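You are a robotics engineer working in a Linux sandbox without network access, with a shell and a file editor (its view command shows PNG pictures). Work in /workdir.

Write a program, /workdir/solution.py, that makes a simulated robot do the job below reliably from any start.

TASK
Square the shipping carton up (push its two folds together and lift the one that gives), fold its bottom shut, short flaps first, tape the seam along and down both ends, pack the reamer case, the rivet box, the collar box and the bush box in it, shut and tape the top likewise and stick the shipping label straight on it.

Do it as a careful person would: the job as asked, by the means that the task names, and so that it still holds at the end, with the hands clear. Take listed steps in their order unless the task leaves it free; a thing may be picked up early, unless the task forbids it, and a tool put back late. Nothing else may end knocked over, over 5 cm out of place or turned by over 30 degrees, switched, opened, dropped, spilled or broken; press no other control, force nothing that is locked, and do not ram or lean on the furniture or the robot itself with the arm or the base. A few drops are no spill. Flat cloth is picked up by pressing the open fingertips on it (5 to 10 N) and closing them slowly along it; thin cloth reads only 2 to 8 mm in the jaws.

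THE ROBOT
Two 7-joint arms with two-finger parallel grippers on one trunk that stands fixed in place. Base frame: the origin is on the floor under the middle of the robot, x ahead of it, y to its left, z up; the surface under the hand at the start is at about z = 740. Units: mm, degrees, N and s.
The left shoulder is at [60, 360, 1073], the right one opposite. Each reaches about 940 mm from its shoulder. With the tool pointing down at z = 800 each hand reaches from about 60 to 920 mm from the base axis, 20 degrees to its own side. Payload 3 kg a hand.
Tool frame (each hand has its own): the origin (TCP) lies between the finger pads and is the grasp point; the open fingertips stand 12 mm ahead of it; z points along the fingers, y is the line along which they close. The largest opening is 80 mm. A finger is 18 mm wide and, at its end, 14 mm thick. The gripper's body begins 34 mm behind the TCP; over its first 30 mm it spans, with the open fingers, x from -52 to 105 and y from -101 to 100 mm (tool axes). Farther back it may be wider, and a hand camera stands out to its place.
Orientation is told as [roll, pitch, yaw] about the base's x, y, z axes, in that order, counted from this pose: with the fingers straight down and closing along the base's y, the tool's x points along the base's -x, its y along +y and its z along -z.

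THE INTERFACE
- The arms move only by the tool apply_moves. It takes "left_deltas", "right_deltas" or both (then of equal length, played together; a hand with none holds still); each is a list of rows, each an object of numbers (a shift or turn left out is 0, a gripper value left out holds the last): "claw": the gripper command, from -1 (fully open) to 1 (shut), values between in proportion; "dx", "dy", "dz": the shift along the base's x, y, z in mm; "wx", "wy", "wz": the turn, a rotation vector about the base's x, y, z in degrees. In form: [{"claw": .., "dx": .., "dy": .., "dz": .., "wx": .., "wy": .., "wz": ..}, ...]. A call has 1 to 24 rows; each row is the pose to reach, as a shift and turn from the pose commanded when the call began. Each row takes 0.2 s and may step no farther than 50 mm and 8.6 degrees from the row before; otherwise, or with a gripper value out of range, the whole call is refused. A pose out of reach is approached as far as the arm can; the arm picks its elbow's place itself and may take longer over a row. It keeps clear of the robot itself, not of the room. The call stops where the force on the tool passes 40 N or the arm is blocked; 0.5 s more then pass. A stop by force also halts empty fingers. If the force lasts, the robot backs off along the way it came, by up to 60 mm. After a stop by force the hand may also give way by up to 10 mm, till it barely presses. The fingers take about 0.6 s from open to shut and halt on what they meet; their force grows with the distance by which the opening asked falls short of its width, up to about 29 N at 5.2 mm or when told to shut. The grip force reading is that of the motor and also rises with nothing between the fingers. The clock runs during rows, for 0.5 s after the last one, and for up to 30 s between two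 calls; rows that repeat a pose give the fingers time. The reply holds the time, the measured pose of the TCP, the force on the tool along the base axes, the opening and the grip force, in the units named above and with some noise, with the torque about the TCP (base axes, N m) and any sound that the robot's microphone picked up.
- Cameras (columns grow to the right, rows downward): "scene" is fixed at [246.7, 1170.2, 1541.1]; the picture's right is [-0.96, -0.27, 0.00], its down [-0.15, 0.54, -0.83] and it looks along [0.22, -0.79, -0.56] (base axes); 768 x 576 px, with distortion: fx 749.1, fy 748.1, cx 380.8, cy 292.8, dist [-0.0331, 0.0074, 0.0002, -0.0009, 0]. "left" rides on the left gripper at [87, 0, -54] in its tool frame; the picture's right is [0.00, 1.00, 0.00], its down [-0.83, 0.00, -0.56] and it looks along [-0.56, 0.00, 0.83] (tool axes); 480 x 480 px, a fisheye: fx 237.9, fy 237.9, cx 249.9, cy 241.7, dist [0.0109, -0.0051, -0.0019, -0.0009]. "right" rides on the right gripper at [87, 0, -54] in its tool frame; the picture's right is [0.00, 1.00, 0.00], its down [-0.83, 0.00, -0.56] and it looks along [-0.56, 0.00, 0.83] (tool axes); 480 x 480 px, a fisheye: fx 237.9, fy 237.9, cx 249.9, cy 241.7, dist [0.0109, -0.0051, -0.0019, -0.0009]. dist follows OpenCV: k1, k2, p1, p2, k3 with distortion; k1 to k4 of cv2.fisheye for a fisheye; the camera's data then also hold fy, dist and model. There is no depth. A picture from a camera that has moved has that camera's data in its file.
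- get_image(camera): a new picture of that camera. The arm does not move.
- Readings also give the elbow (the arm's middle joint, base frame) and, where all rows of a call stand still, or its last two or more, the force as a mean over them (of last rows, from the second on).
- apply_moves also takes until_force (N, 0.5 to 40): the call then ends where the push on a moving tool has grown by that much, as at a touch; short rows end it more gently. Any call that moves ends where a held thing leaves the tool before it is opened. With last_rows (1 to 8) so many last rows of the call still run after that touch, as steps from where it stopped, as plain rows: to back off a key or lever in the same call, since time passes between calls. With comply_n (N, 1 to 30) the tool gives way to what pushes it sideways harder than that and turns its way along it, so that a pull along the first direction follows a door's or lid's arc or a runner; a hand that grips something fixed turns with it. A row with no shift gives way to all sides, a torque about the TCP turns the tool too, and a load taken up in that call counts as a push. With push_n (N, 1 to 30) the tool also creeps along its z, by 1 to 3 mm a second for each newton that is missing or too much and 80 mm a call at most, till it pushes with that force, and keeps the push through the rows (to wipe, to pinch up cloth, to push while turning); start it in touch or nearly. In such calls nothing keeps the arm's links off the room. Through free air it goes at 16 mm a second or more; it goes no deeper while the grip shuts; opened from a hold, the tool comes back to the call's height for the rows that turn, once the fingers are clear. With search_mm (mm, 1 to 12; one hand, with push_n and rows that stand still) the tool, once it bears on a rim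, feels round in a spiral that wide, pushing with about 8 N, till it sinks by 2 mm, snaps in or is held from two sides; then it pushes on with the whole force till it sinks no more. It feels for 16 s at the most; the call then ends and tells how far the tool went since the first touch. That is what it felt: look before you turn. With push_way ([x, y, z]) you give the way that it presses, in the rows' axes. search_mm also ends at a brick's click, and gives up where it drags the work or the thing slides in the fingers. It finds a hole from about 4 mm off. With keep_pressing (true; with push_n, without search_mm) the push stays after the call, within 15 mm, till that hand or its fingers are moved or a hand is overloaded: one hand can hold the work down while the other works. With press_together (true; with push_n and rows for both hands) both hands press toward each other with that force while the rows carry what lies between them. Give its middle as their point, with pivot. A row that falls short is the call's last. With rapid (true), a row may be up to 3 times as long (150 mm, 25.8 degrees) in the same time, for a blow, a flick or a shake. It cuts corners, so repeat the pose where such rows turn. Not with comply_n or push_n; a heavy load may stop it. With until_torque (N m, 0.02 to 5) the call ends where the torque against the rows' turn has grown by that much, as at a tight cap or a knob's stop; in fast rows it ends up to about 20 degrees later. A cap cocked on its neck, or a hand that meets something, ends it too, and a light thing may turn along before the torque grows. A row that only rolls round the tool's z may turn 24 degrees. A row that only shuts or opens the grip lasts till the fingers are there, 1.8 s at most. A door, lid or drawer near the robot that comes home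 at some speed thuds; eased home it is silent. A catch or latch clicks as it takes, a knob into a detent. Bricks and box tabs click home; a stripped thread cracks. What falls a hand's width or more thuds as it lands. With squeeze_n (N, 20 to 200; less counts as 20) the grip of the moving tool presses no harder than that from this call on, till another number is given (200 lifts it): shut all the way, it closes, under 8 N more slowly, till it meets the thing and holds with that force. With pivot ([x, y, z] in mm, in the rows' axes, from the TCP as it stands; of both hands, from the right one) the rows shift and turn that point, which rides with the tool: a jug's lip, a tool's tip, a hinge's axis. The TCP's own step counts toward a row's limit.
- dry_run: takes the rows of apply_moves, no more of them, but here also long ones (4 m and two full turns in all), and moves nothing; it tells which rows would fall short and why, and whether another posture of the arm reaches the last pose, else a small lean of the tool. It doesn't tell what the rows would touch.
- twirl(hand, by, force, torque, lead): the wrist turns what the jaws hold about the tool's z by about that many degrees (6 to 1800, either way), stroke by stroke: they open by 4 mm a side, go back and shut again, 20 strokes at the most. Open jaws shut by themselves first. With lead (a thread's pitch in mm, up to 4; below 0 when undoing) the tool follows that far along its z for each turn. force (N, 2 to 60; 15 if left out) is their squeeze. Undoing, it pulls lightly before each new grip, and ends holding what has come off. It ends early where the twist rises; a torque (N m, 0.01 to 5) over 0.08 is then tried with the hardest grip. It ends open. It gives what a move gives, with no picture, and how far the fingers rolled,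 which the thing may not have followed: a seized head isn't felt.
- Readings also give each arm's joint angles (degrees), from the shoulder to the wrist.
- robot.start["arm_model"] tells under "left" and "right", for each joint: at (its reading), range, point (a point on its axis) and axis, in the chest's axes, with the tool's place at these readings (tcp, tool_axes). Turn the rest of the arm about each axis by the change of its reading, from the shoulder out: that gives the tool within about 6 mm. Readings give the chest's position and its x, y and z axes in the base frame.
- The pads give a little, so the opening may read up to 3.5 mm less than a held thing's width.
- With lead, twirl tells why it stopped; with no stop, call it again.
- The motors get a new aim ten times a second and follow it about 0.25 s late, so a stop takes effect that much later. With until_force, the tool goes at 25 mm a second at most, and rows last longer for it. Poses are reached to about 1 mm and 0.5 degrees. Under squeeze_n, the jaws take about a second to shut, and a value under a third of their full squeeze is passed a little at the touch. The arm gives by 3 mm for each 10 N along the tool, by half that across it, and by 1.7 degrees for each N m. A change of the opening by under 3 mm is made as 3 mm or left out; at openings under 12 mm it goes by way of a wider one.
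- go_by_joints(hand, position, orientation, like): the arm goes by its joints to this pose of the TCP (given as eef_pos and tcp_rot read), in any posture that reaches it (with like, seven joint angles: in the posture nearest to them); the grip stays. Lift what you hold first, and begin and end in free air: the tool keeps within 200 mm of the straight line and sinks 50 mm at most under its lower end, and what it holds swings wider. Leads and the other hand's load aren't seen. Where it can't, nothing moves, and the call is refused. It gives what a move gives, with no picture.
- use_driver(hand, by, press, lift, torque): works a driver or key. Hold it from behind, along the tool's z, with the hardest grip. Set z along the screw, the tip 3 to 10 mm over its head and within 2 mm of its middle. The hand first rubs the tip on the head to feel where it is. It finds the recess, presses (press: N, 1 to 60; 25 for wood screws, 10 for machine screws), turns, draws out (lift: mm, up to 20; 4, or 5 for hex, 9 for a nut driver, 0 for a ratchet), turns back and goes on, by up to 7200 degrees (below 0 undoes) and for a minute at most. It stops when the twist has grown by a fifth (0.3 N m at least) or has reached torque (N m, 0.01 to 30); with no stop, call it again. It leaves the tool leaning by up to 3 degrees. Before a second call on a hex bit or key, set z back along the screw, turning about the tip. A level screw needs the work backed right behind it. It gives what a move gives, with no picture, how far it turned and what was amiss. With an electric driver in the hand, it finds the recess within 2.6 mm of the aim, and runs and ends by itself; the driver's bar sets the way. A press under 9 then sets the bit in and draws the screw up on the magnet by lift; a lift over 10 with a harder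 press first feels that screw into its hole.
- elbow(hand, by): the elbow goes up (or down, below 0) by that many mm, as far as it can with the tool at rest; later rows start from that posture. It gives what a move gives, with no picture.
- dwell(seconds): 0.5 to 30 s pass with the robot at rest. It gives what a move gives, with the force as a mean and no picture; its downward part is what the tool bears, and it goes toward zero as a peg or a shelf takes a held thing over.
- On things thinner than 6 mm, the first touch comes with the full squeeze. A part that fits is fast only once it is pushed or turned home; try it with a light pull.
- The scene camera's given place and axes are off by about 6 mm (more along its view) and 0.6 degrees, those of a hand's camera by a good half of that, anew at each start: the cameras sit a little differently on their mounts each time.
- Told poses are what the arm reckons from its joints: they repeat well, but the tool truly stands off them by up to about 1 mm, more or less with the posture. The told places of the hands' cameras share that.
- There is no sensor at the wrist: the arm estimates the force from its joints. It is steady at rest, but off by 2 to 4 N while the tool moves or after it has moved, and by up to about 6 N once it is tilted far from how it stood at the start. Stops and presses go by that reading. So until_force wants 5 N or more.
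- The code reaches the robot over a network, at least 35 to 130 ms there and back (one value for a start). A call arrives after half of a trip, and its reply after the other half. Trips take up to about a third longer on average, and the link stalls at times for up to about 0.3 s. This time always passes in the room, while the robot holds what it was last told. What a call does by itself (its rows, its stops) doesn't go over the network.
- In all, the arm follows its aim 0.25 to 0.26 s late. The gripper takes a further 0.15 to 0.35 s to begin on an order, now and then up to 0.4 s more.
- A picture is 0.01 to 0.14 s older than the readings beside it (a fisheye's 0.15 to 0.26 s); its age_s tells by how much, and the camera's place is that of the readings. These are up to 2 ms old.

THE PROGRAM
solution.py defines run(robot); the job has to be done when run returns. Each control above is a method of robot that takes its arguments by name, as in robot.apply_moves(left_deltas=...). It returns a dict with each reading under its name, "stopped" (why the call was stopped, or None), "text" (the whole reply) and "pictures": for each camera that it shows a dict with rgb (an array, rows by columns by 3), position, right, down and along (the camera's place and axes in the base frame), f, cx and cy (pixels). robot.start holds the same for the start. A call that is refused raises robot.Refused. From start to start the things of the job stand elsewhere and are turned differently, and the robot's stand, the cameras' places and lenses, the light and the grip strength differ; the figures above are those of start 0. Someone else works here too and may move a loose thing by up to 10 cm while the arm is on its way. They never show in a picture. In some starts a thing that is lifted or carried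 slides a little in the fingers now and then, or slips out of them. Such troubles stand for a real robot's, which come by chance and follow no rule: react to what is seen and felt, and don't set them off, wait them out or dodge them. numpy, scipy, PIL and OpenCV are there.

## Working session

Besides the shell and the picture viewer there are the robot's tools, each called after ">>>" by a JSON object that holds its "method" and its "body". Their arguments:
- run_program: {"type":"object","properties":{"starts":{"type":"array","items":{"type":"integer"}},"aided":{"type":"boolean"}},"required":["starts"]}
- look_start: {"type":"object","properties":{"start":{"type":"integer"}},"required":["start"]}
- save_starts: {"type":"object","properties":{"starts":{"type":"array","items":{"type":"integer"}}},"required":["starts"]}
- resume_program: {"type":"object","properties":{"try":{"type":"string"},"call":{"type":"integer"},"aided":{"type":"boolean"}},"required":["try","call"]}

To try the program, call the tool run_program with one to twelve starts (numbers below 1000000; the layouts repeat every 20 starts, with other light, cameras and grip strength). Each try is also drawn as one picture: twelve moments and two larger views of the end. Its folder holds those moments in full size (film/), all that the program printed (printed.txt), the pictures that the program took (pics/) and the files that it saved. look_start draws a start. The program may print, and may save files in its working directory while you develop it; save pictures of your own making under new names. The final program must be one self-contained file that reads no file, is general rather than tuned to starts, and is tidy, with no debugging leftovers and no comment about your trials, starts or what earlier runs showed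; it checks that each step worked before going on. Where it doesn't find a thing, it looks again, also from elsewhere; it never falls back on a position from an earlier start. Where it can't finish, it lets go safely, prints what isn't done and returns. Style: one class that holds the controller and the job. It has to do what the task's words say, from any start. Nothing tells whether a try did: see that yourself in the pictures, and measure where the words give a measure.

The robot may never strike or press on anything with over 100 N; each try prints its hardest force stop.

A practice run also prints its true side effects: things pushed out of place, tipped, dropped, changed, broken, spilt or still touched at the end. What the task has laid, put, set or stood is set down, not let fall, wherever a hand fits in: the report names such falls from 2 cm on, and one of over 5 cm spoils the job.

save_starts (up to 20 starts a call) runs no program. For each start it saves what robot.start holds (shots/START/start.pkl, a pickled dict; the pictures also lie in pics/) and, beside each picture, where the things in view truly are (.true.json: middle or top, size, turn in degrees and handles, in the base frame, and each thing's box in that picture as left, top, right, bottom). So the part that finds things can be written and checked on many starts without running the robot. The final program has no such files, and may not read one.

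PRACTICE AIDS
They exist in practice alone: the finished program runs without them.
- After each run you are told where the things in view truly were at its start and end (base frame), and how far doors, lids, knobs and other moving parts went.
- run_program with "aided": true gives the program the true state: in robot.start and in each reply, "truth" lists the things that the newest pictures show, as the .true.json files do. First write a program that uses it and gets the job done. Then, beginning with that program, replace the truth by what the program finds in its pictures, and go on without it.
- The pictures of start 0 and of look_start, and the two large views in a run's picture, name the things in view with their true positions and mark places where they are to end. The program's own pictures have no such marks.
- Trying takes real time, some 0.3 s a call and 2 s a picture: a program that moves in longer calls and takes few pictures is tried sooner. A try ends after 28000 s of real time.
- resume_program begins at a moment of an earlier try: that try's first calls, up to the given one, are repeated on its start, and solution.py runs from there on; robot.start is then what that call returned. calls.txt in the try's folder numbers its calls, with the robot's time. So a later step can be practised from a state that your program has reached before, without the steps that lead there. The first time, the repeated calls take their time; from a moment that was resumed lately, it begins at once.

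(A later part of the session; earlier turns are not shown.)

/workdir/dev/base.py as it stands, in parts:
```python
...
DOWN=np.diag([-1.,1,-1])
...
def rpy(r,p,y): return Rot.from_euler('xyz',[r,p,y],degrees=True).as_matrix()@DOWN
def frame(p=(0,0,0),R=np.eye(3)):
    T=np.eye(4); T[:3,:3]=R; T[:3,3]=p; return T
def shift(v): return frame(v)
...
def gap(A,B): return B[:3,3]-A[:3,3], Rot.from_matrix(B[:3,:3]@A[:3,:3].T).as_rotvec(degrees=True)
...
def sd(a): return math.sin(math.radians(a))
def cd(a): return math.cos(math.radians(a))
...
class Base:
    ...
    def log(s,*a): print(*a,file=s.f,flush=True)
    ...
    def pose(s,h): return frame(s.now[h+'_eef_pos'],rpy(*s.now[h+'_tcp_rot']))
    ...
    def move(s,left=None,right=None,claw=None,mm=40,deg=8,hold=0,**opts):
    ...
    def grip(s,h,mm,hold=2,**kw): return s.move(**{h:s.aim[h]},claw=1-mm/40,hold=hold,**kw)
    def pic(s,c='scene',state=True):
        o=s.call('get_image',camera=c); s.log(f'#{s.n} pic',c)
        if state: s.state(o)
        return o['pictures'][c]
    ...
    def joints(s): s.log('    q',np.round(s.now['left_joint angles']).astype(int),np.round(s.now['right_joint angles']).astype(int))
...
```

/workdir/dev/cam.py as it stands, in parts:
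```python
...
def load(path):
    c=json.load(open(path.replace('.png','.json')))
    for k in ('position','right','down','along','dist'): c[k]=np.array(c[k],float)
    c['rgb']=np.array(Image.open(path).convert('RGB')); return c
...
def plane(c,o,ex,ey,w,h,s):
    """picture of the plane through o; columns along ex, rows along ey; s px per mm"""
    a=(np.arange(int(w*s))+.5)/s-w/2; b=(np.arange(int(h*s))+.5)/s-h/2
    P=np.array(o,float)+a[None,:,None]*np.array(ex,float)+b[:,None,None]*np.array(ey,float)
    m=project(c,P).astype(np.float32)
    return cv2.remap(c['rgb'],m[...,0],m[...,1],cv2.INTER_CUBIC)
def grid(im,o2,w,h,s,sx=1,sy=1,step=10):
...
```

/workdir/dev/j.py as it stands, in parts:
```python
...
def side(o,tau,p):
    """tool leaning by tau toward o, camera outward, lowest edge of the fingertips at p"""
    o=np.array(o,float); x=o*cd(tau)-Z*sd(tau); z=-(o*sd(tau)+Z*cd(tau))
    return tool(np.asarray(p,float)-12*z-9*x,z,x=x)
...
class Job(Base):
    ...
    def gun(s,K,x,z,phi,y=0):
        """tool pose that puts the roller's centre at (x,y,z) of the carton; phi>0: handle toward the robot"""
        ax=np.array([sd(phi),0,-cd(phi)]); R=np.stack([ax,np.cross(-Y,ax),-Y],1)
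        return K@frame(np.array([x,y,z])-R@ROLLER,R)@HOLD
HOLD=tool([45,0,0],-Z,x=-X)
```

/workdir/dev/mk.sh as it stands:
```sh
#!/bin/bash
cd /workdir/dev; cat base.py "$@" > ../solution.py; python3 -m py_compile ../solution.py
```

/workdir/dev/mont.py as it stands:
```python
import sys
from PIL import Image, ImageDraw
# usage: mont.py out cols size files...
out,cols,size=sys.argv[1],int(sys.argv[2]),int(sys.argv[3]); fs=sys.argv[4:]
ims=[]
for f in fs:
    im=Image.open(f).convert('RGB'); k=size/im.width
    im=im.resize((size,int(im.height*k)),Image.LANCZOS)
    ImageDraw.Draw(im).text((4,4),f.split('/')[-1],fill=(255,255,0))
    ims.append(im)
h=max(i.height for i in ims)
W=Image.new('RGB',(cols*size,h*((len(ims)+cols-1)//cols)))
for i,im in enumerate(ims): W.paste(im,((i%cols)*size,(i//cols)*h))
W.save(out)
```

```bash
cd /workdir; sed -n '/^def lift/,$p' runs/021_start16/solution.py; echo ------; sed -n '/^@guard/,$p' runs/031_start16/solution.py; cat dev/kin.py dev/cam.py
```

```text
def lift(ps,dz): return [shift([0,0,dz])@p for p in ps]
def poke(p,n,up,alpha):
    n=np.asarray(n,float); up=np.asarray(up,float)
    z=-(n*cd(alpha)+up*sd(alpha)); x=n*sd(alpha)-up*cd(alpha)
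    return tool(np.asarray(p,float)-12*z+9*x,z,x=x)
class Job(Base):
    def flip(s,K,size,hp,yp,r0,to,yaw,opening=60,alpha=45):
        """K: centre frame, x across the pinch, z up; size: (y,z) half extents"""
        def hands(T,off):
            up=np.array([0,sd(r0),cd(r0)])
            return [T@poke([e*(108+off),yp,hp],[e,0,0],up,alpha) for e in(-1,1)]
        s.both([hands(K,30)],claw=1-opening/40)
        s.both([hands(K,3)],mm=10)
        s.both([hands(K,-4)],mm=2,hold=2)
        path=[]
        for a in range(0,91,6):
            hz=size[1]*cd(a)+size[0]*sd(a); p=K[:3,3]+(np.array([*to,0])-K[:3,3])*a/90; p[2]=TABLE+hz+10
            path.append(frame(p,rot(Z,yaw*a/90)@K[:3,:3])@turn(X,-a))
        s.both([hands(T,-4) for T in path],mm=15,hold=1)
        E=shift([0,0,-9.5])@path[-1]
        s.both([hands(E,-4)],mm=4,hold=1)
        s.both([hands(E,30)],mm=8); s.joints()
    def flap(s,K,o,b,rho,tau,off=0,inner=False):
        """pose on the flap whose wall faces o, folded by b"""
        o=np.array(o,float); hinge=o*(105 if o[0] else 75)+Z*(47 if o[0] else 51)
        u=Z*cd(b)-o*sd(b); n=o*cd(b)+Z*sd(b); x=o*cd(tau)-Z*sd(tau); z=-(o*sd(tau)+Z*cd(tau))
        if inner:
            if b+tau>0: p=hinge+75*u-off*x+(75-rho)*z-9*x
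            elif b+tau>-90: p=hinge+rho*u-off*n-9*x
            else: p=hinge+(rho-18)*u-off*n+9*x
        elif b+tau<0: p=hinge+75*u+3*n+off*x+(75-rho)*z+9*x
        elif b+tau<90: p=hinge+rho*u+(3+off)*n+9*x
        else: p=hinge+(rho-18)*u+(3+off)*n-9*x
        return K@tool(p-12*z,z,x=x)
    def tube(s,z=866):
        s.pic('scene')
        w=[s.T[n]['centre'] for n in('left wall','right wall')]
        d=np.subtract(w[1],w[0]); return frame([*np.mean(w,0)[:2],z],rot(Z,math.degrees(math.atan2(d[1],d[0]))))
@guard
def run(s):
    K=frame([504,-42,866],rot(Z,-90))
    s.both([(s.rel(K,'left',[-30,0,60]),s.rel(K,'right',[30,0,60])),(frame([500,260,1060],rpy(0,0,-90)),frame([560,-150,1060],rpy(0,0,90)))])
    G=lambda K,dz: K@tool([0,76.5,113+dz],-Z,x=X)
    s.move(right=[G(K,50),G(K,0)],claw=0); s.grip('right',0,hold=4)
    K2=frame([510,-20,866],rot(Z,-180))
    s.move(right=[G(blend(K,K2,a),1) for a in np.linspace(0,1,13)],mm=20,hold=1); s.pic('scene')
    s.grip('right',30); s.move(right=G(K2,50)); K=K2; s.joints(); s.pic('scene')
    LONG=lambda *a,**k: [s.flap(K,o,*a,**k) for o in(-Y,Y)]
    s.both([lift(LONG(0,55,35,-40,True),60),lift(LONG(0,55,35,6,True),35),LONG(0,55,35,6,True)],claw=-.5); s.pic('scene'); s.joints()
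    s.both([LONG(b,55,35,0,True) for b in np.linspace(0,-90,10)],hold=15); s.pic('left'); s.joints()
    s.both([LONG(b,55,35,0,True) for b in np.linspace(-90,-30,4)]+[lift(LONG(-30,55,35,-20,True),50),lift(LONG(-30,55,35,-80,True),80)]); s.pic('scene')
    def S(e,b,pre=0):
        o=X*e; u=Z*cd(b)-o*sd(b); n=o*cd(b)+Z*sd(b); h=o*105+Z*47
        p=h+75*u+n*min(3,1.5+b/10) if b<=90 else h+56*u+3*n-14*o
        if b<=90: p=p+o*5*(b/90)
        return K@tool(p+Z*(12-pre),-Z,x=Y)
    for e in(-1,1):
        s.move(right=[S(e,0,-40),S(e,0,-5)],claw=1)
        s.move(right=[S(e,0,2)]+[S(e,b,3) for b in (5,10,20,30)],mm=4); s.pic('scene')
        s.move(right=[S(e,b,1) for b in np.linspace(40,110,8)],hold=1); s.pic('right')
        for b in (120,130,138,146):
            st=s.move(right=S(e,b),mm=4,hold=1,until_force=15); s.pic('right')
            if st: break
        s.call('dwell',seconds=8)
        s.move(right=[S(e,b) for b in np.linspace(b-10,70,5)]+[S(e,70,-80)]); s.pic('scene'); s.pic('right')
------
@guard
def run(s):
    K=frame([512.3,-24,866]); s.aim['left']=K@side([-sd(40),cd(40),0],30,[-50,0,47])
    def info():
        d,w=gap(s.aim['right'],s.pose('right')); s.log('     d',d,'w',np.round(w,2).tolist(),'M',s.now['right_torque'])
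    s.move(left=s.aim['left']@np.eye(4),right=s.gun(K,130,12,-10),hold=3); info()
    for x in(120,118,116,114,112,110,108):
        s.move(right=s.gun(K,x,12,-10),hold=2); info()
        if s.now.get('heard'): break
    s.move(right=s.gun(K,x-1,-12,-10),mm=4,hold=1); info()
    s.move(right=s.gun(K,x-1,50,-10),mm=6,hold=1); info()
    arc=lambda e,a,r: (e*(108+r*cd(a)),54+r*sd(a))
    s.move(right=[s.gun(K,*arc(1,a,r),p) for a,r,p in((20,5,-10),(45,7,-7),(70,8.5,-4),(90,9,0))],mm=4); info()
    s.move(right=s.gun(K,50,63,0),mm=8,hold=1); info()
    s.move(left=[shift([0,0,40])@s.aim['left'],K@side(Y,50,[0,70,110]),K@side(Y,50,[0,55,70])],claw=-1); s.move(left=K@side(Y,50,[0,55,45]),mm=5,hold=1)
    s.move(right=[s.gun(K,-40,63,12),s.gun(K,-106,63,25)],mm=10,left=s.aim['left']); info()
    s.move(right=[s.gun(K,*arc(-1,a,r),p) for a,r,p in((75,9,33),(55,8,42),(35,7,52),(15,5,58),(0,4,60))],mm=5,deg=5,left=s.aim['left']); info()
    for z in(35,15,-5):
        s.move(right=s.gun(K,-112,z,60),mm=5,left=s.aim['left']); info()
    s.move(right=s.gun(K,-116,-5,37),deg=4,hold=1); info()
    s.move(right=[s.gun(K,-150,-5,37),s.gun(K,-150,90,20)],mm=20); s.pic('scene')
    G=frame([417,-492,769])
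    s.move(right=[s.gun(K,-50,100,0,-250),shift([0,0,200])@G@HOLD,shift([0,0,20])@G@HOLD],left=[K@side(Y,50,[0,60,90]),K@side(Y,0,[0,200,200])])
    s.move(right=G@HOLD,mm=4,hold=1); s.grip('right',56); s.move(right=shift([0,0,250])@G@HOLD); s.pic('scene')
    s.move(left=frame([330,-20,1000],DOWN)); s.pic('left')
    s.move(left=frame([500,250,1060],DOWN),right=[frame([620,-200,1060],rpy(0,0,90)),frame([670,-24,1000],rpy(0,0,150))]); s.pic('right')
from base import *
class Arm:
    def __init__(s,h):
        st=pickle.load(open('/workdir/shots/16/start.pkl','rb')); m=st['arm_model'][h]
        s.at=np.array(m['at']); s.rng=np.array(m['range']); s.P=np.array(m['point'])+[0,0,1073]; s.A=np.array(m['axis']); s.A/=np.linalg.norm(s.A,axis=1)[:,None]
        s.T0=frame(np.array(m['tcp'])+[0,0,1073],Rot.from_matrix(np.array(m['tool_axes']).T).as_matrix())
    def fk(s,q):
        T=np.eye(4); P=[];A=[]
        for i in range(7):
            P.append(at(T,s.P[i])); A.append(T[:3,:3]@s.A[i]); T=T@turn(s.A[i],q[i]-s.at[i],s.P[i])
        return T@s.T0,np.array(P),np.array(A)
    def ik(s,G,q,n=60):
        q=np.array(q,float); mid=s.rng.mean(1); half=(s.rng[:,1]-s.rng[:,0])/2
        for it in range(n):
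            T,P,A=s.fk(q); d,w=gap(T,G); e=np.r_[d/300,np.radians(w)]
            J=np.vstack([np.cross(A,T[:3,3]-P).T/300,A.T]); Ji=J.T@np.linalg.inv(J@J.T+1e-3*np.eye(6))
            u=(q-mid)/half; g=-np.sign(u)*np.abs(u)**5*.3; g[2]-=.1*u[2]
            dq=Ji@e+(np.eye(7)-Ji@J)@g*(it<n-5)
            dq*=min(1,.3/(np.abs(dq).max()+1e-9)); q=np.clip(q+np.degrees(dq),s.rng[:,0],s.rng[:,1])
        T,P,A=s.fk(q); d,w=gap(T,G)
        return q,np.linalg.norm(d),np.linalg.norm(w),P
    def follow(s,Gs,q=None):
        q=s.at if q is None else q; out=[]
        for G in Gs:
            T=s.fk(q)[0]; d,w=gap(T,G); k=int(max(np.linalg.norm(d)/60,np.linalg.norm(w)/15))+1
            for j in range(k): q,e,r,P=s.ik(blend(T,G,(j+1)/k),q,8 if j<k-1 else 20)
            out.append((q,e,r,P))
        return out
    def margin(s,q): m=np.minimum(q-s.rng[:,0],s.rng[:,1]-q); return int(m.argmin())+1,m.min()
import numpy as np, json, cv2
from PIL import Image
def load(path):
    c=json.load(open(path.replace('.png','.json')))
    for k in ('position','right','down','along','dist'): c[k]=np.array(c[k],float)
    c['rgb']=np.array(Image.open(path).convert('RGB')); return c
def project(c,P):
    P=np.asarray(P,float)-c['position']
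    x,y,z=P@c['right'],P@c['down'],P@c['along']; k=c['dist']
    if c['model']=='fisheye':
        r=np.hypot(x,y)+1e-9; t=np.arctan2(r,z); t2=t*t
        d=t*(1+t2*(k[0]+t2*(k[1]+t2*(k[2]+t2*k[3]))))/r
        u,v=x*d,y*d
    else:
        x,y=x/z,y/z; r2=x*x+y*y; g=1+r2*(k[0]+r2*(k[1]+r2*k[4]))
        u=x*g+2*k[2]*x*y+k[3]*(r2+2*x*x); v=y*g+k[2]*(r2+2*y*y)+2*k[3]*x*y
    return np.stack([c['f']*u+c['cx'],c['fy']*v+c['cy']],-1)
def ray(c,uv):
    uv=np.asarray(uv,float).reshape(-1,1,2); K=np.array([[c['f'],0,c['cx']],[0,c['fy'],c['cy']],[0,0,1]])
    n=(cv2.fisheye.undistortPoints(uv,K,c['dist']) if c['model']=='fisheye' else cv2.undistortPoints(uv,K,c['dist'])).reshape(-1,2)
    d=n[:,:1]*c['right']+n[:,1:]*c['down']+c['along']
    return d/np.linalg.norm(d,axis=1,keepdims=True)
def plane(c,o,ex,ey,w,h,s):
    """picture of the plane through o; columns along ex, rows along ey; s px per mm"""
    a=(np.arange(int(w*s))+.5)/s-w/2; b=(np.arange(int(h*s))+.5)/s-h/2
    P=np.array(o,float)+a[None,:,None]*np.array(ex,float)+b[:,None,None]*np.array(ey,float)
    m=project(c,P).astype(np.float32)
    return cv2.remap(c['rgb'],m[...,0],m[...,1],cv2.INTER_CUBIC)
def grid(im,o2,w,h,s,sx=1,sy=1,step=10):
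    im=im.copy()
    for v in range(int(np.ceil((o2[0]-w/2)/step))*step,int(o2[0]+w/2),step):
        x=int(round((sx*(v-o2[0])+w/2)*s)); im[:,x:x+1]=(im[:,x:x+1]*.6+np.array([0,255,255])*.4); 
        if v%(2*step)==0: cv2.putText(im,str(v),(x-14,12),0,.4,(255,255,0))
    for v in range(int(np.ceil((o2[1]-h/2)/step))*step,int(o2[1]+h/2),step):
        y=int(round((sy*(v-o2[1])+h/2)*s)); im[y:y+1]=(im[y:y+1]*.6+np.array([0,255,255])*.4)
        if v%(2*step)==0: cv2.putText(im,str(v),(0,y+4),0,.4,(255,255,0))
    return im
```

```bash
cd /workdir; ./lg 031 260; ./lg 032 260; cat runs/031_start16/calls.txt | tail -45 | cut -c1-150; cat runs/031_start16/printed.txt | tail
```

```text
#1 t=167.5 (1.8s) L [464 -27 934] [0 -30 -50] F[0.7, 0.3, 8.4] o59.5 R [708 -25 1061] [-88 80 -178] F[1.4, -0.2, -5.4] o21.9 
 d [-0.5 -0.6 0.4] w [-0.27, -0.3, 0.02] M [0.33, -0.04, -0.06]
#2 t=168.7 (1.5s) R [698 -24 1060] [-89 80 -179] F[0.6, -0.1, -5.9] o21.9 
 d [-0.6 0.2 0.1] w [-0.19, -0.2, -0.08] M [0.51, -0.09, -0.04]
#3 t=169.9 (1.5s) R [697 -24 1060] [-89 81 -179] F[2.6, 0.4, -6.5] o21.9 
 d [-0.2 -0.3 0.3] w [-0.2, -0.6, -0.08] M [0.57, -0.2, -0.03]
#4 t=171.1 (2.0s) R [695 -24 1060] [-88 81 -178] F[4.2, 0.0, -6.2] o22.1 
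 d [0.1 0.1 -0.3] w [-0.27, -1.0, -0.08] M [0.48, -0.47, -0.01]
#5 t=172.3 (1.5s) R [694 -24 1061] [-89 81 -179] F[4.4, 1.6, -6.0] o22.1 
 d [0.9 -0.5 0.4] w [-0.17, -1.3, -0.19] M [0.55, -0.59, -0.11]
#6 t=173.6 (1.6s) R [692 -24 1060] [-89 82 -179] F[4.7, 0.0, -5.5] o22.1 heard: rip
 d [1.1 -0.4 0.2] w [-0.19, -1.6, -0.18] M [0.54, -0.74, -0.17]
#7 t=175.8 (2.6s) R [691 -25 1037] [-89 82 -179] F[5.4, -0.6, -4.6] o22.1 
 d [1. -0.6 0.9] w [-0.21, -1.5, -0.18] M [0.26, -0.7, 0.3]
#8 t=178.8 (3.6s) R [690 -25 1099] [-88 81 -178] F[4.8, -0.2, -5.5] o22.1 
 d [0.1 -0.6 0.9] w [-0.26, -1.4, -0.18] M [0.45, -0.69, -0.35]
#9 t=182.2 (5.1s) R [654 -24 1120] [55 90 -35] F[1.8, 0.3, -4.1] o22.1 
 d [-0.3 -0.2 -0.1] w [-0.0, -0.0, -0.0] M [0.47, -0.05, -0.03]
#10 t=184.6 (3.9s) R [596 -24 1121] [-35 90 -125] F[2.9, 1.0, 1.6] o21.9 heard: snap, rip, rip
 d [-0.4 -0.1 1.1] w [-0.0, 0.0, 0.0] M [0.36, 0.06, 0.17]
#11 t=187.2 (3.6s) L [513 34 954] [0 -50 -90] F[0.2, 0.9, 0.7] o79.8 
#12 t=189.0 (2.5s) L [513 34 933] [0 -50 -90] F[-2.1, 0.6, 16.7] o80.0 
#13 t=194.4 (8.7s) L [513 34 933] [0 -50 -90] F[-2.5, 0.3, 16.6] o80.0 R [366 -25 1118] [89 66 -1] F[1.8, 1.1, 0.7] o21.9 heard: rip, rip, rip, rip
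#14 t=195.3 (1.9s) L [513 34 933] [0 -50 -90] F[-1.8, -0.1, 16.7] o80.0 R [355 -24 1117] [89 65 -1] F[1.6, -0.6, 0.9] o21.9 
 d [-1.2 -0.2 0.3] w [-0.25, -0.1, -0.26] M [0.25, -0.05, 0.23]
#15 t=200.7 (8.3s) L [513 34 933] [0 -50 -90] F[-0.9, 1.0, 15.5] o80.0 R [262 -24 1062] [90 36 0] F[-5.0, -0.2, 0.6] o22.1 
#16 t=202.3 (2.3s) L [514 34 933] [0 -50 -90] F[2.0, 0.3, 14.8] o79.8 R [249 -23 1046] [90 30 0] F[-10.3, 0.3, 5.2] o21.9 
 d [-3.3 0.6 1.2] w [-0.17, -0.1, -0.0] M [0.22, 0.04, 0.11]
#17 t=203.7 (2.0s) L [516 35 934] [0 -50 -90] F[6.6, 1.7, 14.9] o79.5 R [247 -23 1030] [90 28 1] F[-17.8, -0.3, 13.9] o23.0 
 d [-5.3 1.2 4.4] w [0.45, -1.6, 0.46] M [0.41, -0.75, 0.09]
#18 t=205.1 (1.7s) L [515 34 934] [0 -50 -90] F[3.3, 0.5, 15.1] o79.5 R [252 -25 1005] [90 30 0] F[0.8, 0.6, -6.1] o23.0 
 d [-0.4 -0.6 -0.8] w [-0.0, 0.4, 0.0] M [0.56, 0.22, 0.07]
#19 t=206.6 (2.4s) L [515 34 933] [0 -50 -90] F[2.7, 0.3, 15.8] o79.5 R [252 -25 986] [90 30 0] F[0.7, -0.2, -4.9] o23.0 
 d [-0.1 -0.6 0.3] w [0.17, -0.2, 0.0] M [0.4, 0.06, -0.01]
#20 t=208.6 (2.6s) R [308 -24 1035] [90 52 0] F[1.3, 0.4, -6.3] o22.9 
 d [-0.7 -0.2 0.7] w [-0.0, -0.6, -0.3] M [0.39, 0.09, -0.05]
#21 t=211.2 (4.1s) R [328 -25 1148] [90 70 0] F[0.8, 0.6, -5.3] o22.1 
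 Bb=90.0 Bw=92.5 carton [524.0, 56.0, 866.0] yaw -176.0 tilt 90 fbf=90.1 ftf=1.9 gun [360.0, -26.0, 1108.0] -2.0 89 lbf=89.8 lw=87.5 rbf=89.8 rtf=0.1 rw=87.5
#23 t=216.8 (6.7s) L [512 166 1081] [0 0 -90] F[-0.1, -1.2, -0.5] o79.8 R [461 -493 933] [0 0 0] F[-1.0, -0.4, -3.4] o22.1 heard: snap
#24 t=218.2 (1.8s) L [513 166 1081] [0 0 -90] F[0.9, -1.0, 0.5] o79.8 R [462 -492 791] [0 -1 0] F[-1.1, 0.7, -1.2] o22.1 
#25 t=220.0 (1.9s) R [462 -492 770] [0 -1 0] F[-1.1, 0.7, -2.0] o22.1 
#26 t=221.6 (1.0s) R [462 -493 769] [0 0 0] F[-1.0, -0.4, -0.7] o56.0 
#27 t=223.6 (1.3s) R [461 -492 1020] [0 0 0] F[-1.0, 0.4, -1.3] o56.0 
 Bb=90.0 Bw=92.5 carton [523.0, 56.0, 866.0] yaw -176.0 tilt 90 fbf=90.1 ftf=2.0 gun [511.0, -475.0, 769.0] 0.0 0 lbf=89.8 lw=87.5 rbf=89.8 rtf=0.1 rw=87.5
#29 t=226.8 (1.7s) L [331 -21 1003] [0 0 0] F[-0.1, -0.2, 0.1] o79.8 
 Bb=90.0 Bw=92.5 carton [523.0, 56.0, 866.0] yaw -176.0 tilt 90 fbf=90.1 ftf=2.0 gun [511.0, -475.0, 769.0] 0.0 0 lbf=89.8 rbf=89.8 rtf=0.1 rw=87.5
#31 t=231.5 (2.6s) L [500 249 1063] [0 0 0] F[1.1, -1.3, -0.5] o79.8 R [669 -24 1000] [0 0 150] F[-0.4, 0.0, -0.2] o56.0 
 Bb=90.0 Bt=1.1 Bw=92.5 carton [523.0, 56.0, 866.0] yaw -176.0 tilt 90 fbf=90.1 lbf=89.8 ltf=0.0 lw=87.5 rbf=89.8
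#1 t=167.5 (1.6s) L [464 -28 934] [0 -30 -50] F[-1.7, 0.2, 20.9] o59.5 R [708 -24 1046] [-88 80 -178] F[1.6, 0.9, -5.5] o21.9 
 d [-0.8 -0.4 -0.1] w [-0.27, -0.3, 0.02] M [0.49, -0.05, 0.11]
#2 t=168.7 (2.3s) R [695 -24 1046] [-88 81 -178] F[2.8, 0.5, -5.6] o22.1 
 d [0.2 -0.5 0.1] w [-0.28, -1.0, -0.08] M [0.48, -0.45, -0.03]
#3 t=169.9 (1.5s) R [692 -24 1047] [-89 81 -179] F[5.3, 0.5, -6.8] o22.2 
 d [0.8 -0.4 0.5] w [-0.11, -1.2, -0.09] M [0.57, -0.67, -0.06]
#4 t=171.1 (1.4s) R [687 -25 1046] [-90 81 -180] F[6.0, 0.1, -5.7] o22.6 
 d [0.4 -0.7 0.2] w [-0.06, -1.3, -0.19] M [0.52, -0.76, -0.07]
#5 t=172.3 (1.5s) R [684 -24 1047] [-89 82 -180] F[5.5, 0.5, -5.2] o22.7 
 d [0.7 -0.5 0.5] w [-0.09, -1.5, -0.19] M [0.5, -0.83, -0.12]
#6 t=173.5 (1.4s) R [680 -25 1046] [-89 82 -180] F[5.5, -0.7, -5.2] o23.2 
 d [0.9 -0.6 0.1] w [-0.09, -1.5, -0.19] M [0.55, -0.83, -0.12]
#7 t=174.8 (1.9s) R [676 -25 1047] [-90 82 -180] F[5.6, 0.7, -6.2] o23.7 
 d [0.8 -0.6 1. ] w [-0.06, -1.5, -0.09] M [0.62, -0.86, -0.04]
#8 t=175.9 (1.3s) R [672 -25 1047] [-90 82 -180] F[6.8, -0.4, -4.8] o24.2 
 d [0.7 -0.8 1.1] w [-0.06, -1.5, -0.19] M [0.53, -0.88, 0.06]
 Bb=90.3 Bw=92.5 carton [515.0, 52.0, 866.0] yaw -180.0 tilt 90 fbf=90.3 gun [687.0, -25.0, 997.0] 170.0 90 lbf=90.0 lw=87.5 rbf=90.0 rtf=0.1 rw=87.5
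#10 t=177.3 (1.4s) R [676 -24 1058] [-90 80 -180] F[1.5, 0.0, -5.5] o24.0 
 d [-0.5 0.4 0.1] w [-0.05, -0.4, 0.0] M [0.36, -0.29, -0.2]
#11 t=178.3 (1.1s) R [677 -24 1071] [-90 80 -180] F[1.5, -0.2, -6.2] o24.0 
 d [-0.3 -0.3 0.6] w [-0.07, -0.5, 0.01] M [0.5, -0.26, -0.45]
#12 t=179.3 (1.1s) R [677 -24 1082] [-90 80 -180] F[1.6, 0.0, -6.4] o24.0 
 d [-0.2 -0.3 0. ] w [-0.07, -0.5, 0.01] M [0.38, -0.27, -0.33]
#13 t=180.3 (1.1s) R [677 -24 1093] [-90 80 -180] F[1.6, -0.3, -5.6] o23.8 
 d [-0.2 -0.4 0.4] w [-0.05, -0.5, 0.0] M [0.35, -0.37, -0.33]
#14 t=181.7 (1.7s) R [708 -24 1092] [-90 80 -180] F[1.8, -0.5, -5.6] o21.9 
 d [-0.5 -0.2 0.2] w [-0.02, -0.0, 0.0] M [0.44, -0.01, 0.02]
 Bb=90.3 Bw=92.5 carton [515.0, 52.0, 866.0] yaw -180.0 tilt 90 fbf=90.3 gun [716.0, -24.0, 1039.0] 178.0 90 lbf=90.0 lw=87.5 rbf=90.0 rtf=0.1 rw=87.5
#16 t=184.0 (2.3s) L [512 167 1078] [0 0 -90] F[1.8, 0.4, -0.4] o60.0 
#17 t=186.2 (2.6s) L [670 69 1000] [0 0 -140] F[1.2, -0.3, 1.7] o60.0 R [646 -324 1158] [21 90 -69] F[1.2, 0.5, -4.8] o21.9 
 Bb=52.6 Bw=92.0 carton [549.0, 96.0, 866.0] yaw 162.0 tilt 90 fbf=52.6 ftf=1.6 gun [664.0, -325.0, 1106.0] 57.0 90 lbf=88.6 ltf=0.0 lw=88.0 rbf=88.6
71 141.4 s apply_moves
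72 141.6 s get_image
73 144.8 s apply_moves
74 147.5 s go_by_joints
75 149.5 s apply_moves
76 151.3 s apply_moves
77 153.7 s apply_moves
78 156.1 s apply_moves
79 160.7 s apply_moves
80 162.3 s apply_moves
81 163.9 s apply_moves
82 164.1 s get_image
83 166.1 s apply_moves
84 167.5 s apply_moves
85 168.7 s apply_moves
86 169.9 s apply_moves
87 171.1 s apply_moves
88 172.3 s apply_moves
89 173.6 s apply_moves
90 175.8 s apply_moves
91 178.8 s apply_moves
92 182.2 s apply_moves
93 184.6 s apply_moves
94 187.2 s apply_moves
95 189.0 s apply_moves
96 194.4 s apply_moves
97 195.3 s apply_moves
98 200.7 s apply_moves
99 202.3 s apply_moves
100 203.7 s apply_moves
101 205.1 s apply_moves
102 206.6 s apply_moves
103 208.6 s apply_moves
104 211.2 s apply_moves
105 211.3 s get_image
106 216.8 s apply_moves
107 218.2 s apply_moves
108 220.0 s apply_moves
109 221.6 s apply_moves
110 223.6 s apply_moves
111 223.7 s get_image
112 226.8 s apply_moves
113 226.8 s get_image
114 231.5 s apply_moves
115 231.6 s get_image
```

```bash
cd /workdir; ls runs/031_start16/pics runs/032_start16/pics runs/031_start16; python3 dev/mont.py /tmp/m.png 3 480 runs/031_start16/pics/*.png
```

```text
runs/031_start16:
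calls.txt
film
film.png
log.txt
pics
printed.txt
solution.py

runs/031_start16/pics:
134_scene.json
134_scene.png
141_scene.json
141_scene.png
143_left.json
143_left.png
145_right.json
145_right.png

runs/032_start16/pics:
119_right.json
119_right.png
125_right.json
125_right.png
129_left.json
129_left.png
```

View /tmp/m.png

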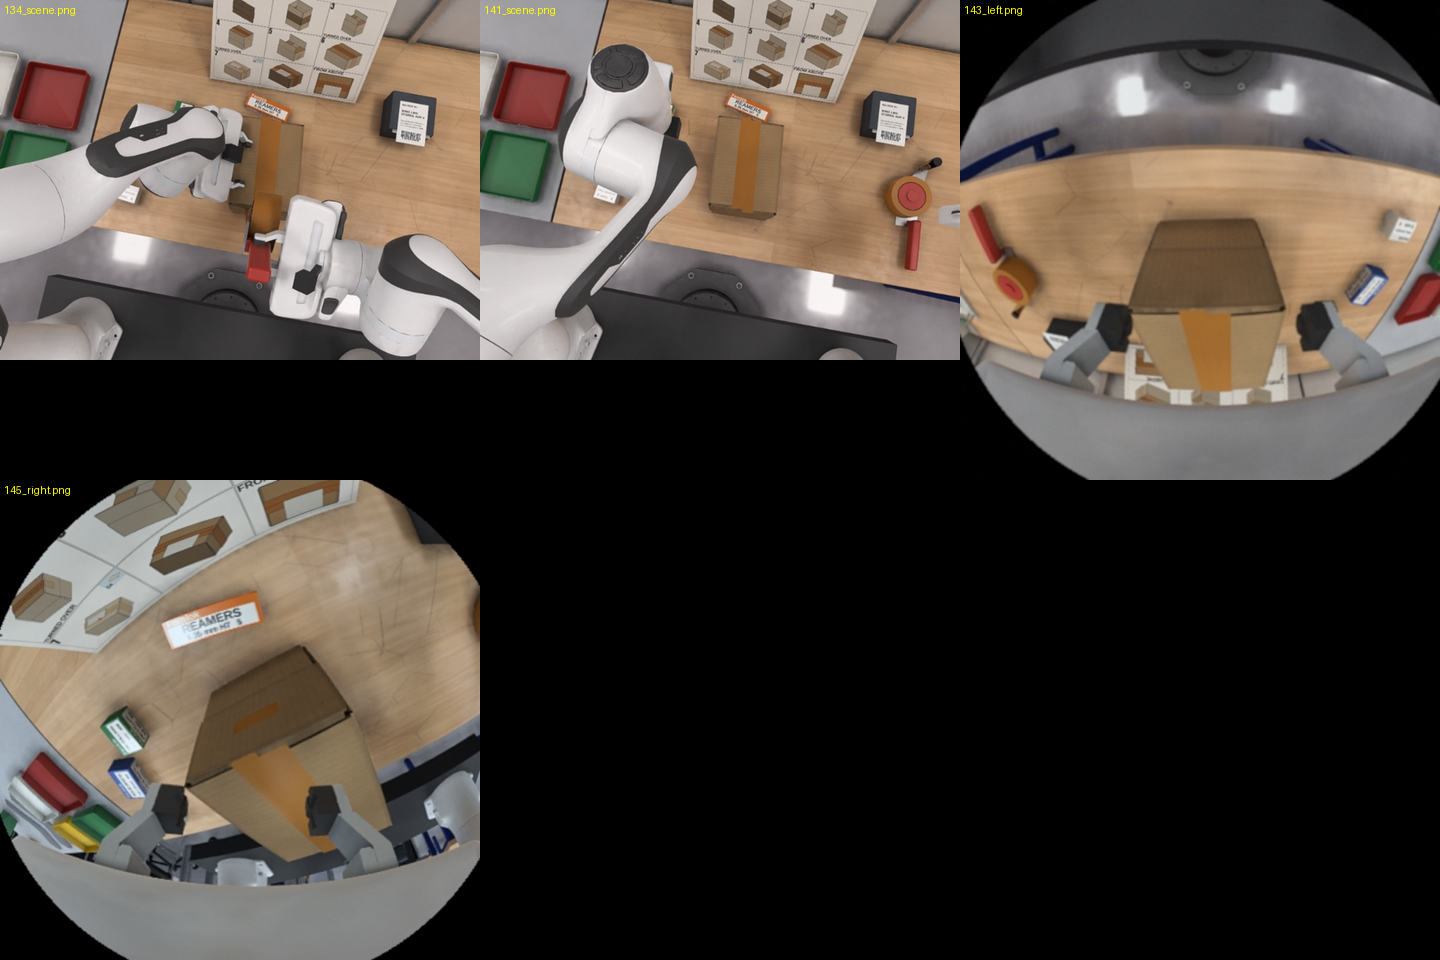

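```bash
cd /workdir; ls runs/027_start16/pics runs/028_start16/pics runs/029_start16/pics runs/030_start16/pics | grep png; sed -n '/^@guard/,$p' runs/028_start16/solution.py; ./lg 030 220; python3 - <<'E'
import sys; sys.path.insert(0,'dev')
from cam import *
import glob
for f in sorted(glob.glob('runs/02[78]_start16/pics/*right.png')):
    c=load(f); print(f,c['position'],c['along'])
E
```

```text
093_scene.png
094_scene.png
106_scene.png
108_scene.png
110_scene.png
112_scene.png
114_scene.png
116_scene.png
117_left.png
118_scene.png
122_left.png
123_scene.png
126_left.png
128_left.png
129_scene.png
131_left.png
132_scene.png
135_left.png
138_left.png
139_scene.png
142_scene.png
152_scene.png
154_scene.png
161_scene.png
163_scene.png
@guard
def run(s):
    K=frame([512.3,-25,866]); G=frame([417,-492,769])
    s.move(left=frame([500,260,1060],rpy(0,0,-50)),right=frame([500,-380,1060],rpy(0,0,0)),claw=-.4)
    s.reset('right',s.aim['right'],0)
    s.move(right=[shift([0,0,80])@G@HOLD]); s.move(right=G@HOLD,mm=15)
    s.grip('right',0,hold=5)
    s.move(right=[shift([0,0,30])@G@HOLD,shift([0,0,200])@G@HOLD],mm=25)
    L=lambda z: K@side([-sd(40),cd(40),0],30,[-50,0,z])
    s.move(left=[L(170),L(110)],right=[s.gun(K,80,60,0,-260),s.gun(K,150,60,-10,-120)],claw={'left':-.5}); s.joints()
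    s.move(left=[L(60)],mm=10); s.move(left=L(50),mm=3,hold=1); s.pic('scene')
    s.move(right=[s.gun(K,145,30,-10),s.gun(K,135,-5,-10)],hold=2); s.pic('scene'); s.joints()
    s.move(right=s.gun(K,115,-5,-10),mm=4,hold=2,left=s.aim['left']); s.pic('scene')
    s.move(right=s.gun(K,115,25,-10),mm=6,left=s.aim['left']); s.pic('scene')
    arc=lambda e,a,r: (e*(108+r*cd(a)),54+r*sd(a))
    s.move(right=[s.gun(K,115,50,-10)]+[s.gun(K,*arc(1,a,r),-10) for a,r in((20,8),(45,9),(70,10.5),(90,11))],mm=5,left=s.aim['left']); s.pic('scene')
    s.move(right=s.gun(K,50,65,-10),mm=6,left=s.aim['left']); s.pic('scene'); s.pic('left')
#1 t=207.1 (2.5s) R [260 -24 998] [90 35 0] F[0.2, -0.3, -5.6] o21.9 
#2 t=208.5 (2.1s) R [280 -24 1015] [90 43 0] F[1.2, 0.7, -6.0] o21.9 
#3 t=209.8 (2.0s) R [293 -24 1025] [90 48 0] F[0.8, 0.0, -6.2] o21.9 
#4 t=211.0 (1.8s) R [307 -24 1034] [90 53 0] F[-2.3, -1.0, -5.7] o21.9 heard: snap
#5 t=212.2 (2.0s) R [303 -25 1034] [90 53 0] F[1.1, 0.7, -5.8] o21.9 
#6 t=213.4 (1.8s) R [295 -24 1034] [90 53 0] F[0.6, -0.7, -6.5] o21.9 
#7 t=214.8 (2.2s) R [280 -24 1034] [90 53 0] F[0.6, -0.8, -5.8] o21.9 
#8 t=216.7 (3.5s) R [255 -25 1034] [90 53 0] F[1.6, 0.2, -5.5] o21.9 
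 Bb=89.9 Bw=92.5 carton [517.0, 55.0, 866.0] yaw -177.0 tilt 90 fbf=90.0 ftf=1.3 gun [298.0, -25.0, 1005.0] 0.0 90 lbf=89.7 lw=87.5 rbf=89.7 rtf=0.1 rw=87.5
#10 t=220.4 (6.4s) R [729 -24 1147] [-90 81 -180] F[0.3, -0.1, -5.7] o21.9 
 Bb=89.9 Bw=92.5 carton [517.0, 55.0, 866.0] yaw -177.0 tilt 90 fbf=90.0 ftf=1.4 gun [739.0, -24.0, 1097.0] -180.0 90 lbf=89.7 lw=87.5 rbf=89.7 rtf=0.1 rw=87.5
#12 t=221.7 (2.6s) R [719 -14 1043] [-91 80 -179] F[2.8, -0.5, -5.4] o21.9 
#13 t=223.5 (3.7s) R [702 -15 1043] [-90 80 -178] F[2.4, 0.6, -6.9] o21.9 
#14 t=224.7 (1.9s) R [700 -15 1043] [-90 81 -178] F[4.0, 0.6, -5.6] o22.1 
#15 t=225.9 (1.7s) R [698 -15 1044] [-89 81 -178] F[5.1, -0.2, -5.8] o22.1 
#16 t=227.1 (1.7s) R [695 -16 1043] [-89 81 -177] F[5.8, 0.2, -5.4] o22.2 
#17 t=228.9 (2.4s) R [695 -16 1073] [-89 81 -177] F[5.3, -0.6, -5.2] o22.2 heard: rip
 Bb=89.8 Bw=92.5 carton [517.0, 55.0, 866.0] yaw -177.0 tilt 90 fbf=90.0 ftf=1.3 gun [706.0, -16.0, 1023.0] -176.0 90 lbf=89.7 lw=87.5 rbf=89.7 rtf=0.1 rw=87.5
#19 t=231.0 (3.0s) R [724 -14 1073] [-90 80 -178] F[0.7, 0.3, -5.2] o22.1 
 Bb=89.8 Bw=92.5 carton [517.0, 55.0, 866.0] yaw -177.0 tilt 90 fbf=90.0 ftf=1.2 gun [733.0, -14.0, 1022.0] -177.0 90 lbf=89.7 lw=87.5 rbf=89.7 rtf=0.1 rw=87.5
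```

```bash
cd /workdir; python3 - <<'E'
import sys; sys.path.insert(0,'dev')
from cam import *
import glob
best=[]
for f in sorted(glob.glob('runs/*/pics/*right.png')+glob.glob('shots/16/pics/*.png')):
    c=load(f); P=np.array([560,-490,769.]); d=P-c['position']; a=np.degrees(np.arccos(d@c['along']/np.linalg.norm(d)))
    best.append((np.linalg.norm(d)/c['f']*(1+(a/60)**2),a,f))
for b in sorted(best)[:5]: print(b)
c=load(sorted(best)[0][2])
im=plane(c,[417+110,-492,775],[1,0,0],[0,-1,0],360,200,3)
im=grid(im,[110,0],360,200,3,1,-1,20)
c=load('runs/031_start16/pics/141_scene.png')
im2=plane(c,[417+110,-492,775],[1,0,0],[0,-1,0],360,200,3)
im2=grid(im2,[110,0],360,200,3,1,-1,20)
Image.fromarray(np.vstack([im,im2])).save('/tmp/m.png')
E
```

```text
(np.float64(0.678968694281892), np.float64(28.155153588161962), 'runs/002_start16/pics/010_right.png')
(np.float64(0.7806444813093658), np.float64(29.452922898389673), 'runs/002_start16/pics/007_right.png')
(np.float64(0.7865191398692407), np.float64(21.634825685498743), 'runs/002_start16/pics/004_right.png')
(np.float64(1.0772649502672988), np.float64(31.385967355852998), 'runs/024_start16/pics/007_right.png')
(np.float64(1.1479187626224423), np.float64(10.989249197311363), 'runs/002_start16/pics/002_right.png')
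```

View /tmp/m.png

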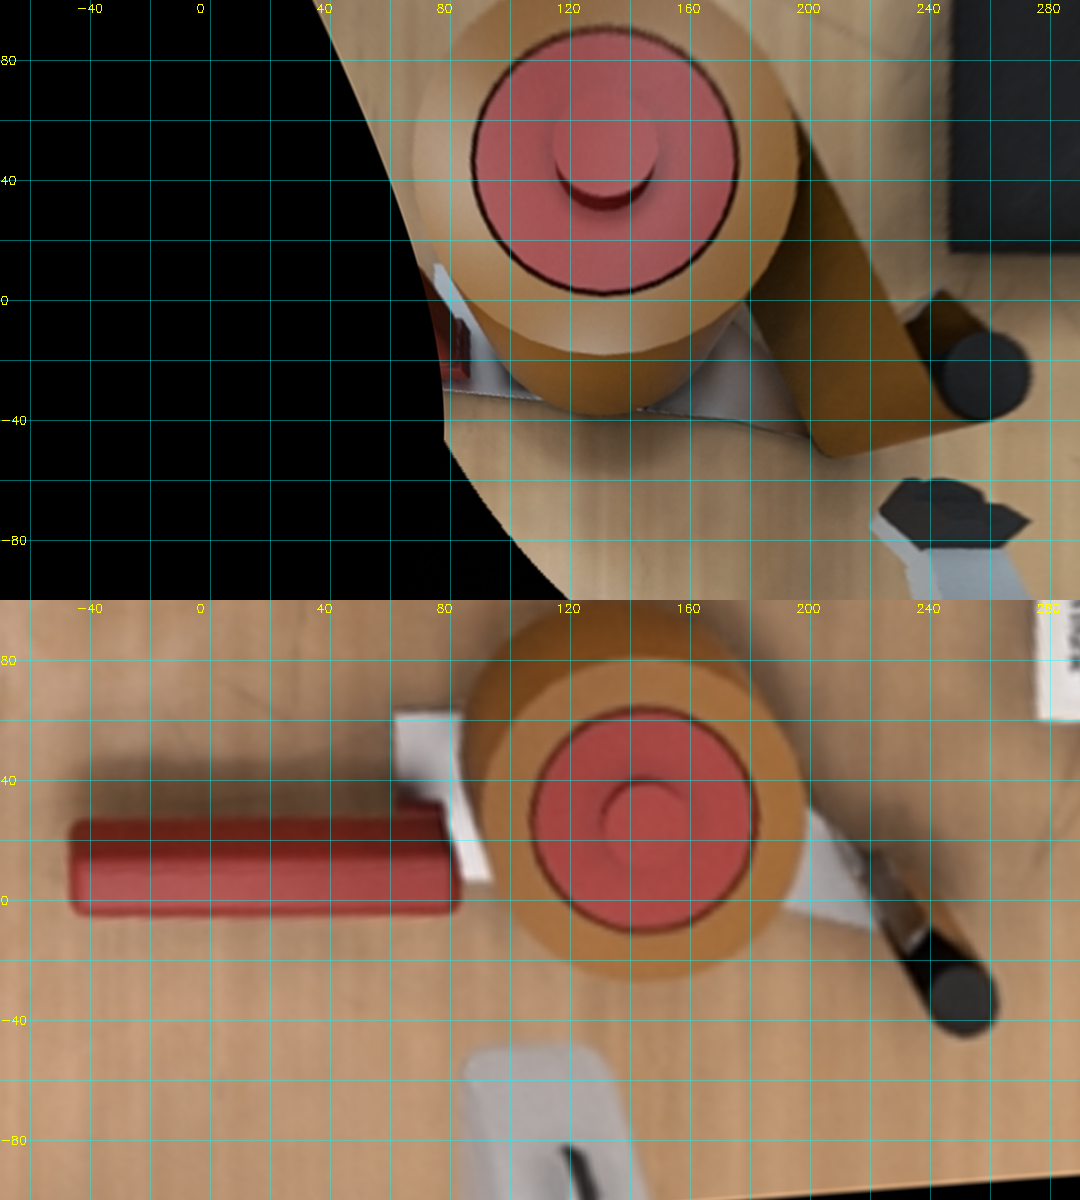

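```bash
cd /workdir/dev; cat > t.py <<'E'
@guard
def run(s):
    K=frame([512.3,-24,866]); s.aim['left']=K@side([-sd(40),cd(40),0],30,[-50,0,47])
    def info():
        d,w=gap(s.aim['right'],s.pose('right')); s.log('     d',d,'w',np.round(w,2).tolist(),'M',s.now['right_torque'],'grip',s.now['right_grip_force'])
    s.move(left=K@side([-sd(40),cd(40),0],30,[-50,0,44]),right=s.gun(K,132,6,6),hold=3); info()
    for x in(118,112,106,102):
        s.move(right=s.gun(K,x,6,6),mm=4,hold=2); info()
    for z in(20,34,46):
        s.move(right=s.gun(K,102,z,6),mm=5); info()
    arc=lambda e,a,r: (e*(108+r*cd(a)),54+r*sd(a))
    s.move(right=[s.gun(K,106,54,6),s.gun(K,108,60,6),s.gun(K,106,63,8)],mm=3); info()
    s.move(right=s.gun(K,50,63,10),mm=8,hold=1); info()
    s.move(left=[shift([0,0,40])@s.aim['left'],K@side(Y,50,[0,70,110]),K@side(Y,50,[0,55,70])],claw=-1); s.move(left=K@side(Y,50,[0,55,45]),mm=5,hold=1)
    s.move(right=[s.gun(K,-40,63,12),s.gun(K,-104,63,20)],mm=10); info()
    s.move(right=[s.gun(K,*arc(-1,a,r),p) for a,r,p in((80,12,30),(60,13,45),(35,13,60),(0,13,75))]+[s.gun(K,-122,44,80)],mm=5,deg=6,hold=1); info(); s.joints()
    for x in(-119,-116,-113):
        s.move(right=s.gun(K,x,44,80),hold=2); info()
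    for z in(30,15,0):
        s.move(right=s.gun(K,-113,z,80),mm=5); info()
    s.joints()
    s.move(right=s.gun(K,-118,0,60),deg=6,hold=1); info()
    for p in(50,42,35):
        s.move(right=s.gun(K,-117,0,p),deg=4,hold=1); info()
        if 'snap' in str(s.now.get('heard')): break
    s.move(right=[s.gun(K,-150,0,37),s.gun(K,-150,90,20)],mm=20); s.pic('scene')
    G=frame([417,-492,769])
    s.move(right=[s.gun(K,-50,100,0,-250),shift([0,0,200])@G@HOLD,shift([0,0,20])@G@HOLD],left=[K@side(Y,50,[0,60,90]),K@side(Y,0,[0,200,200])])
    s.move(right=G@HOLD,mm=4,hold=1); s.grip('right',56); s.move(right=shift([0,0,250])@G@HOLD)
    s.move(left=frame([330,-20,1000],DOWN)); s.pic('left')
    s.move(left=frame([500,250,1060],DOWN),right=[frame([620,-200,1060],rpy(0,0,90)),frame([670,-24,1000],rpy(0,0,150))]); s.pic('right')
E
./mk.sh j.py t.py
```

```text
(no output)
```

>>> {"method": "resume_program", "body": {"try": "028_start16", "call": 83, "aided": true}}

```text
start 16: the program ran to its end; ended at 201 s after 18 calls; force stops 0; side effects: stores carton front bottom is still touched; tape gun is still touched; picture: runs/033_start16/film.png
truly, at the start (base frame, mm): shipping carton middle [502.0, -30.0, 742.0], turned -90.0 degrees; reamer case middle [722.0, -3.0, 752.0], turned -104.0 degrees; shipping carton inside top [457.0, -30.0, 818.0], turned -90.0 degrees; rivet box middle [564.0, 312.0, 758.0], turned -18.0 degrees; collar box middle [654.0, 226.0, 758.0], turned -5.0 degrees; bush box middle [416.0, 327.0, 757.0], turned -97.0 degrees; shipping label middle [727.0, -385.0, 815.0], turned -90.0 degrees; shipping carton back top flap middle [591.0, -180.0, 751.0], turned to 0.0 degrees (shut 90.0, open 0.0); label feeder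 middle [753.0, -385.0, 777.0], turned -90.0 degrees; shipping carton back wall middle [502.0, -180.0, 751.0], turned to 178.0 degrees (shut 90.0, open 0.0); red tray middle [647.0, 600.0, 757.0], turned -90.0 degrees; red tape gun middle [511.0, -475.0, 769.0], turned 0.0 degrees; green tray middle [442.0, 603.0, 757.0], turned -90.0 degrees; shipping carton back bottom flap middle [413.0, -180.0, 751.0], turned to 0.0 degrees (shut 90.0, open 0.0); shipping carton front top flap middle [591.0, -30.0, 742.0], turned to 0.0 degrees (shut 90.0, open 0.0); leaflet middle [881.0, -35.0, 873.0], turned -90.0 degrees
truly, at the end (base frame, mm): shipping carton middle [515.0, 53.0, 866.0], turned -180.0 degrees; reamer case middle [722.0, -3.0, 752.0], turned -104.0 degrees; shipping carton inside top [515.0, -24.0, 911.0], turned -180.0 degrees; rivet box middle [564.0, 312.0, 758.0], turned -18.0 degrees; collar box middle [654.0, 226.0, 758.0], turned -5.0 degrees; bush box middle [416.0, 327.0, 757.0], turned -97.0 degrees; shipping label middle [727.0, -385.0, 815.0], turned -90.0 degrees; shipping carton front bottom flap middle [515.0, 15.0, 917.0], turned to 90.3 degrees (shut 90.0, open 0.0); red tape gun middle [280.0, -24.0, 1022.0], turned 1.0 degrees; shipping carton left bottom flap middle [581.0, -22.0, 913.0], turned to 90.0 degrees (shut 90.0, open 0.0); shipping carton right bottom flap middle [443.0, -26.0, 913.0], turned to 90.0 degrees (shut 90.0, open 0.0); shipping carton back bottom flap middle [509.0, -63.0, 917.0], turned to 90.2 degrees (shut 90.0, open 0.0); shipping carton left wall middle [619.0, -24.0, 866.0], turned to 87.5 degrees (shut 90.0, open 0.0); shipping carton right wall middle [405.0, -24.0, 866.0], turned to 87.5 degrees (shut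 90.0, open 0.0); shipping carton back wall middle [509.0, -101.0, 866.0], turned to 92.5 degrees (shut 90.0, open 0.0); shipping carton front top flap middle [515.0, 51.0, 778.0], turned to 2.2 degrees (shut 90.0, open 0.0)
truly, parts that move: shipping carton back top flap turns from 90 (shut) to 0 (open) degrees: 0 at the start, 0 to 0 on the way, 0 at the end; shipping carton back wall turns from 90 (shut) to 0 (open) degrees: 178 at the start, 92.5 to 178 on the way, 92.5 at the end; shipping carton back bottom flap turns from 90 (shut) to 0 (open) degrees: 0 at the start, 0 to 90.3 on the way, 90.2 at the end; shipping carton front top flap turns from 90 (shut) to 0 (open) degrees: 0 at the start, 0 to 2.5 on the way, 2.2 at the end; shipping carton right bottom flap turns from 90 (shut) to 0 (open) degrees: 89.7 at the start, 89.7 to 90 on the way, 90 at the end; shipping carton front bottom flap turns from 90 (shut) to 0 (open) degrees: 90 at the start, 90 to 90.3 on the way, 90.3 at the end; shipping carton right wall turns from 90 (shut) to 0 (open) degrees: 87.5 at the start, 87.5 to 87.5 on the way, 87.5 at the end; shipping carton left bottom flap turns from 90 (shut) to 0 (open) degrees: 89.7 at the start, 89.7 to 90 on the way, 90 at the end
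```

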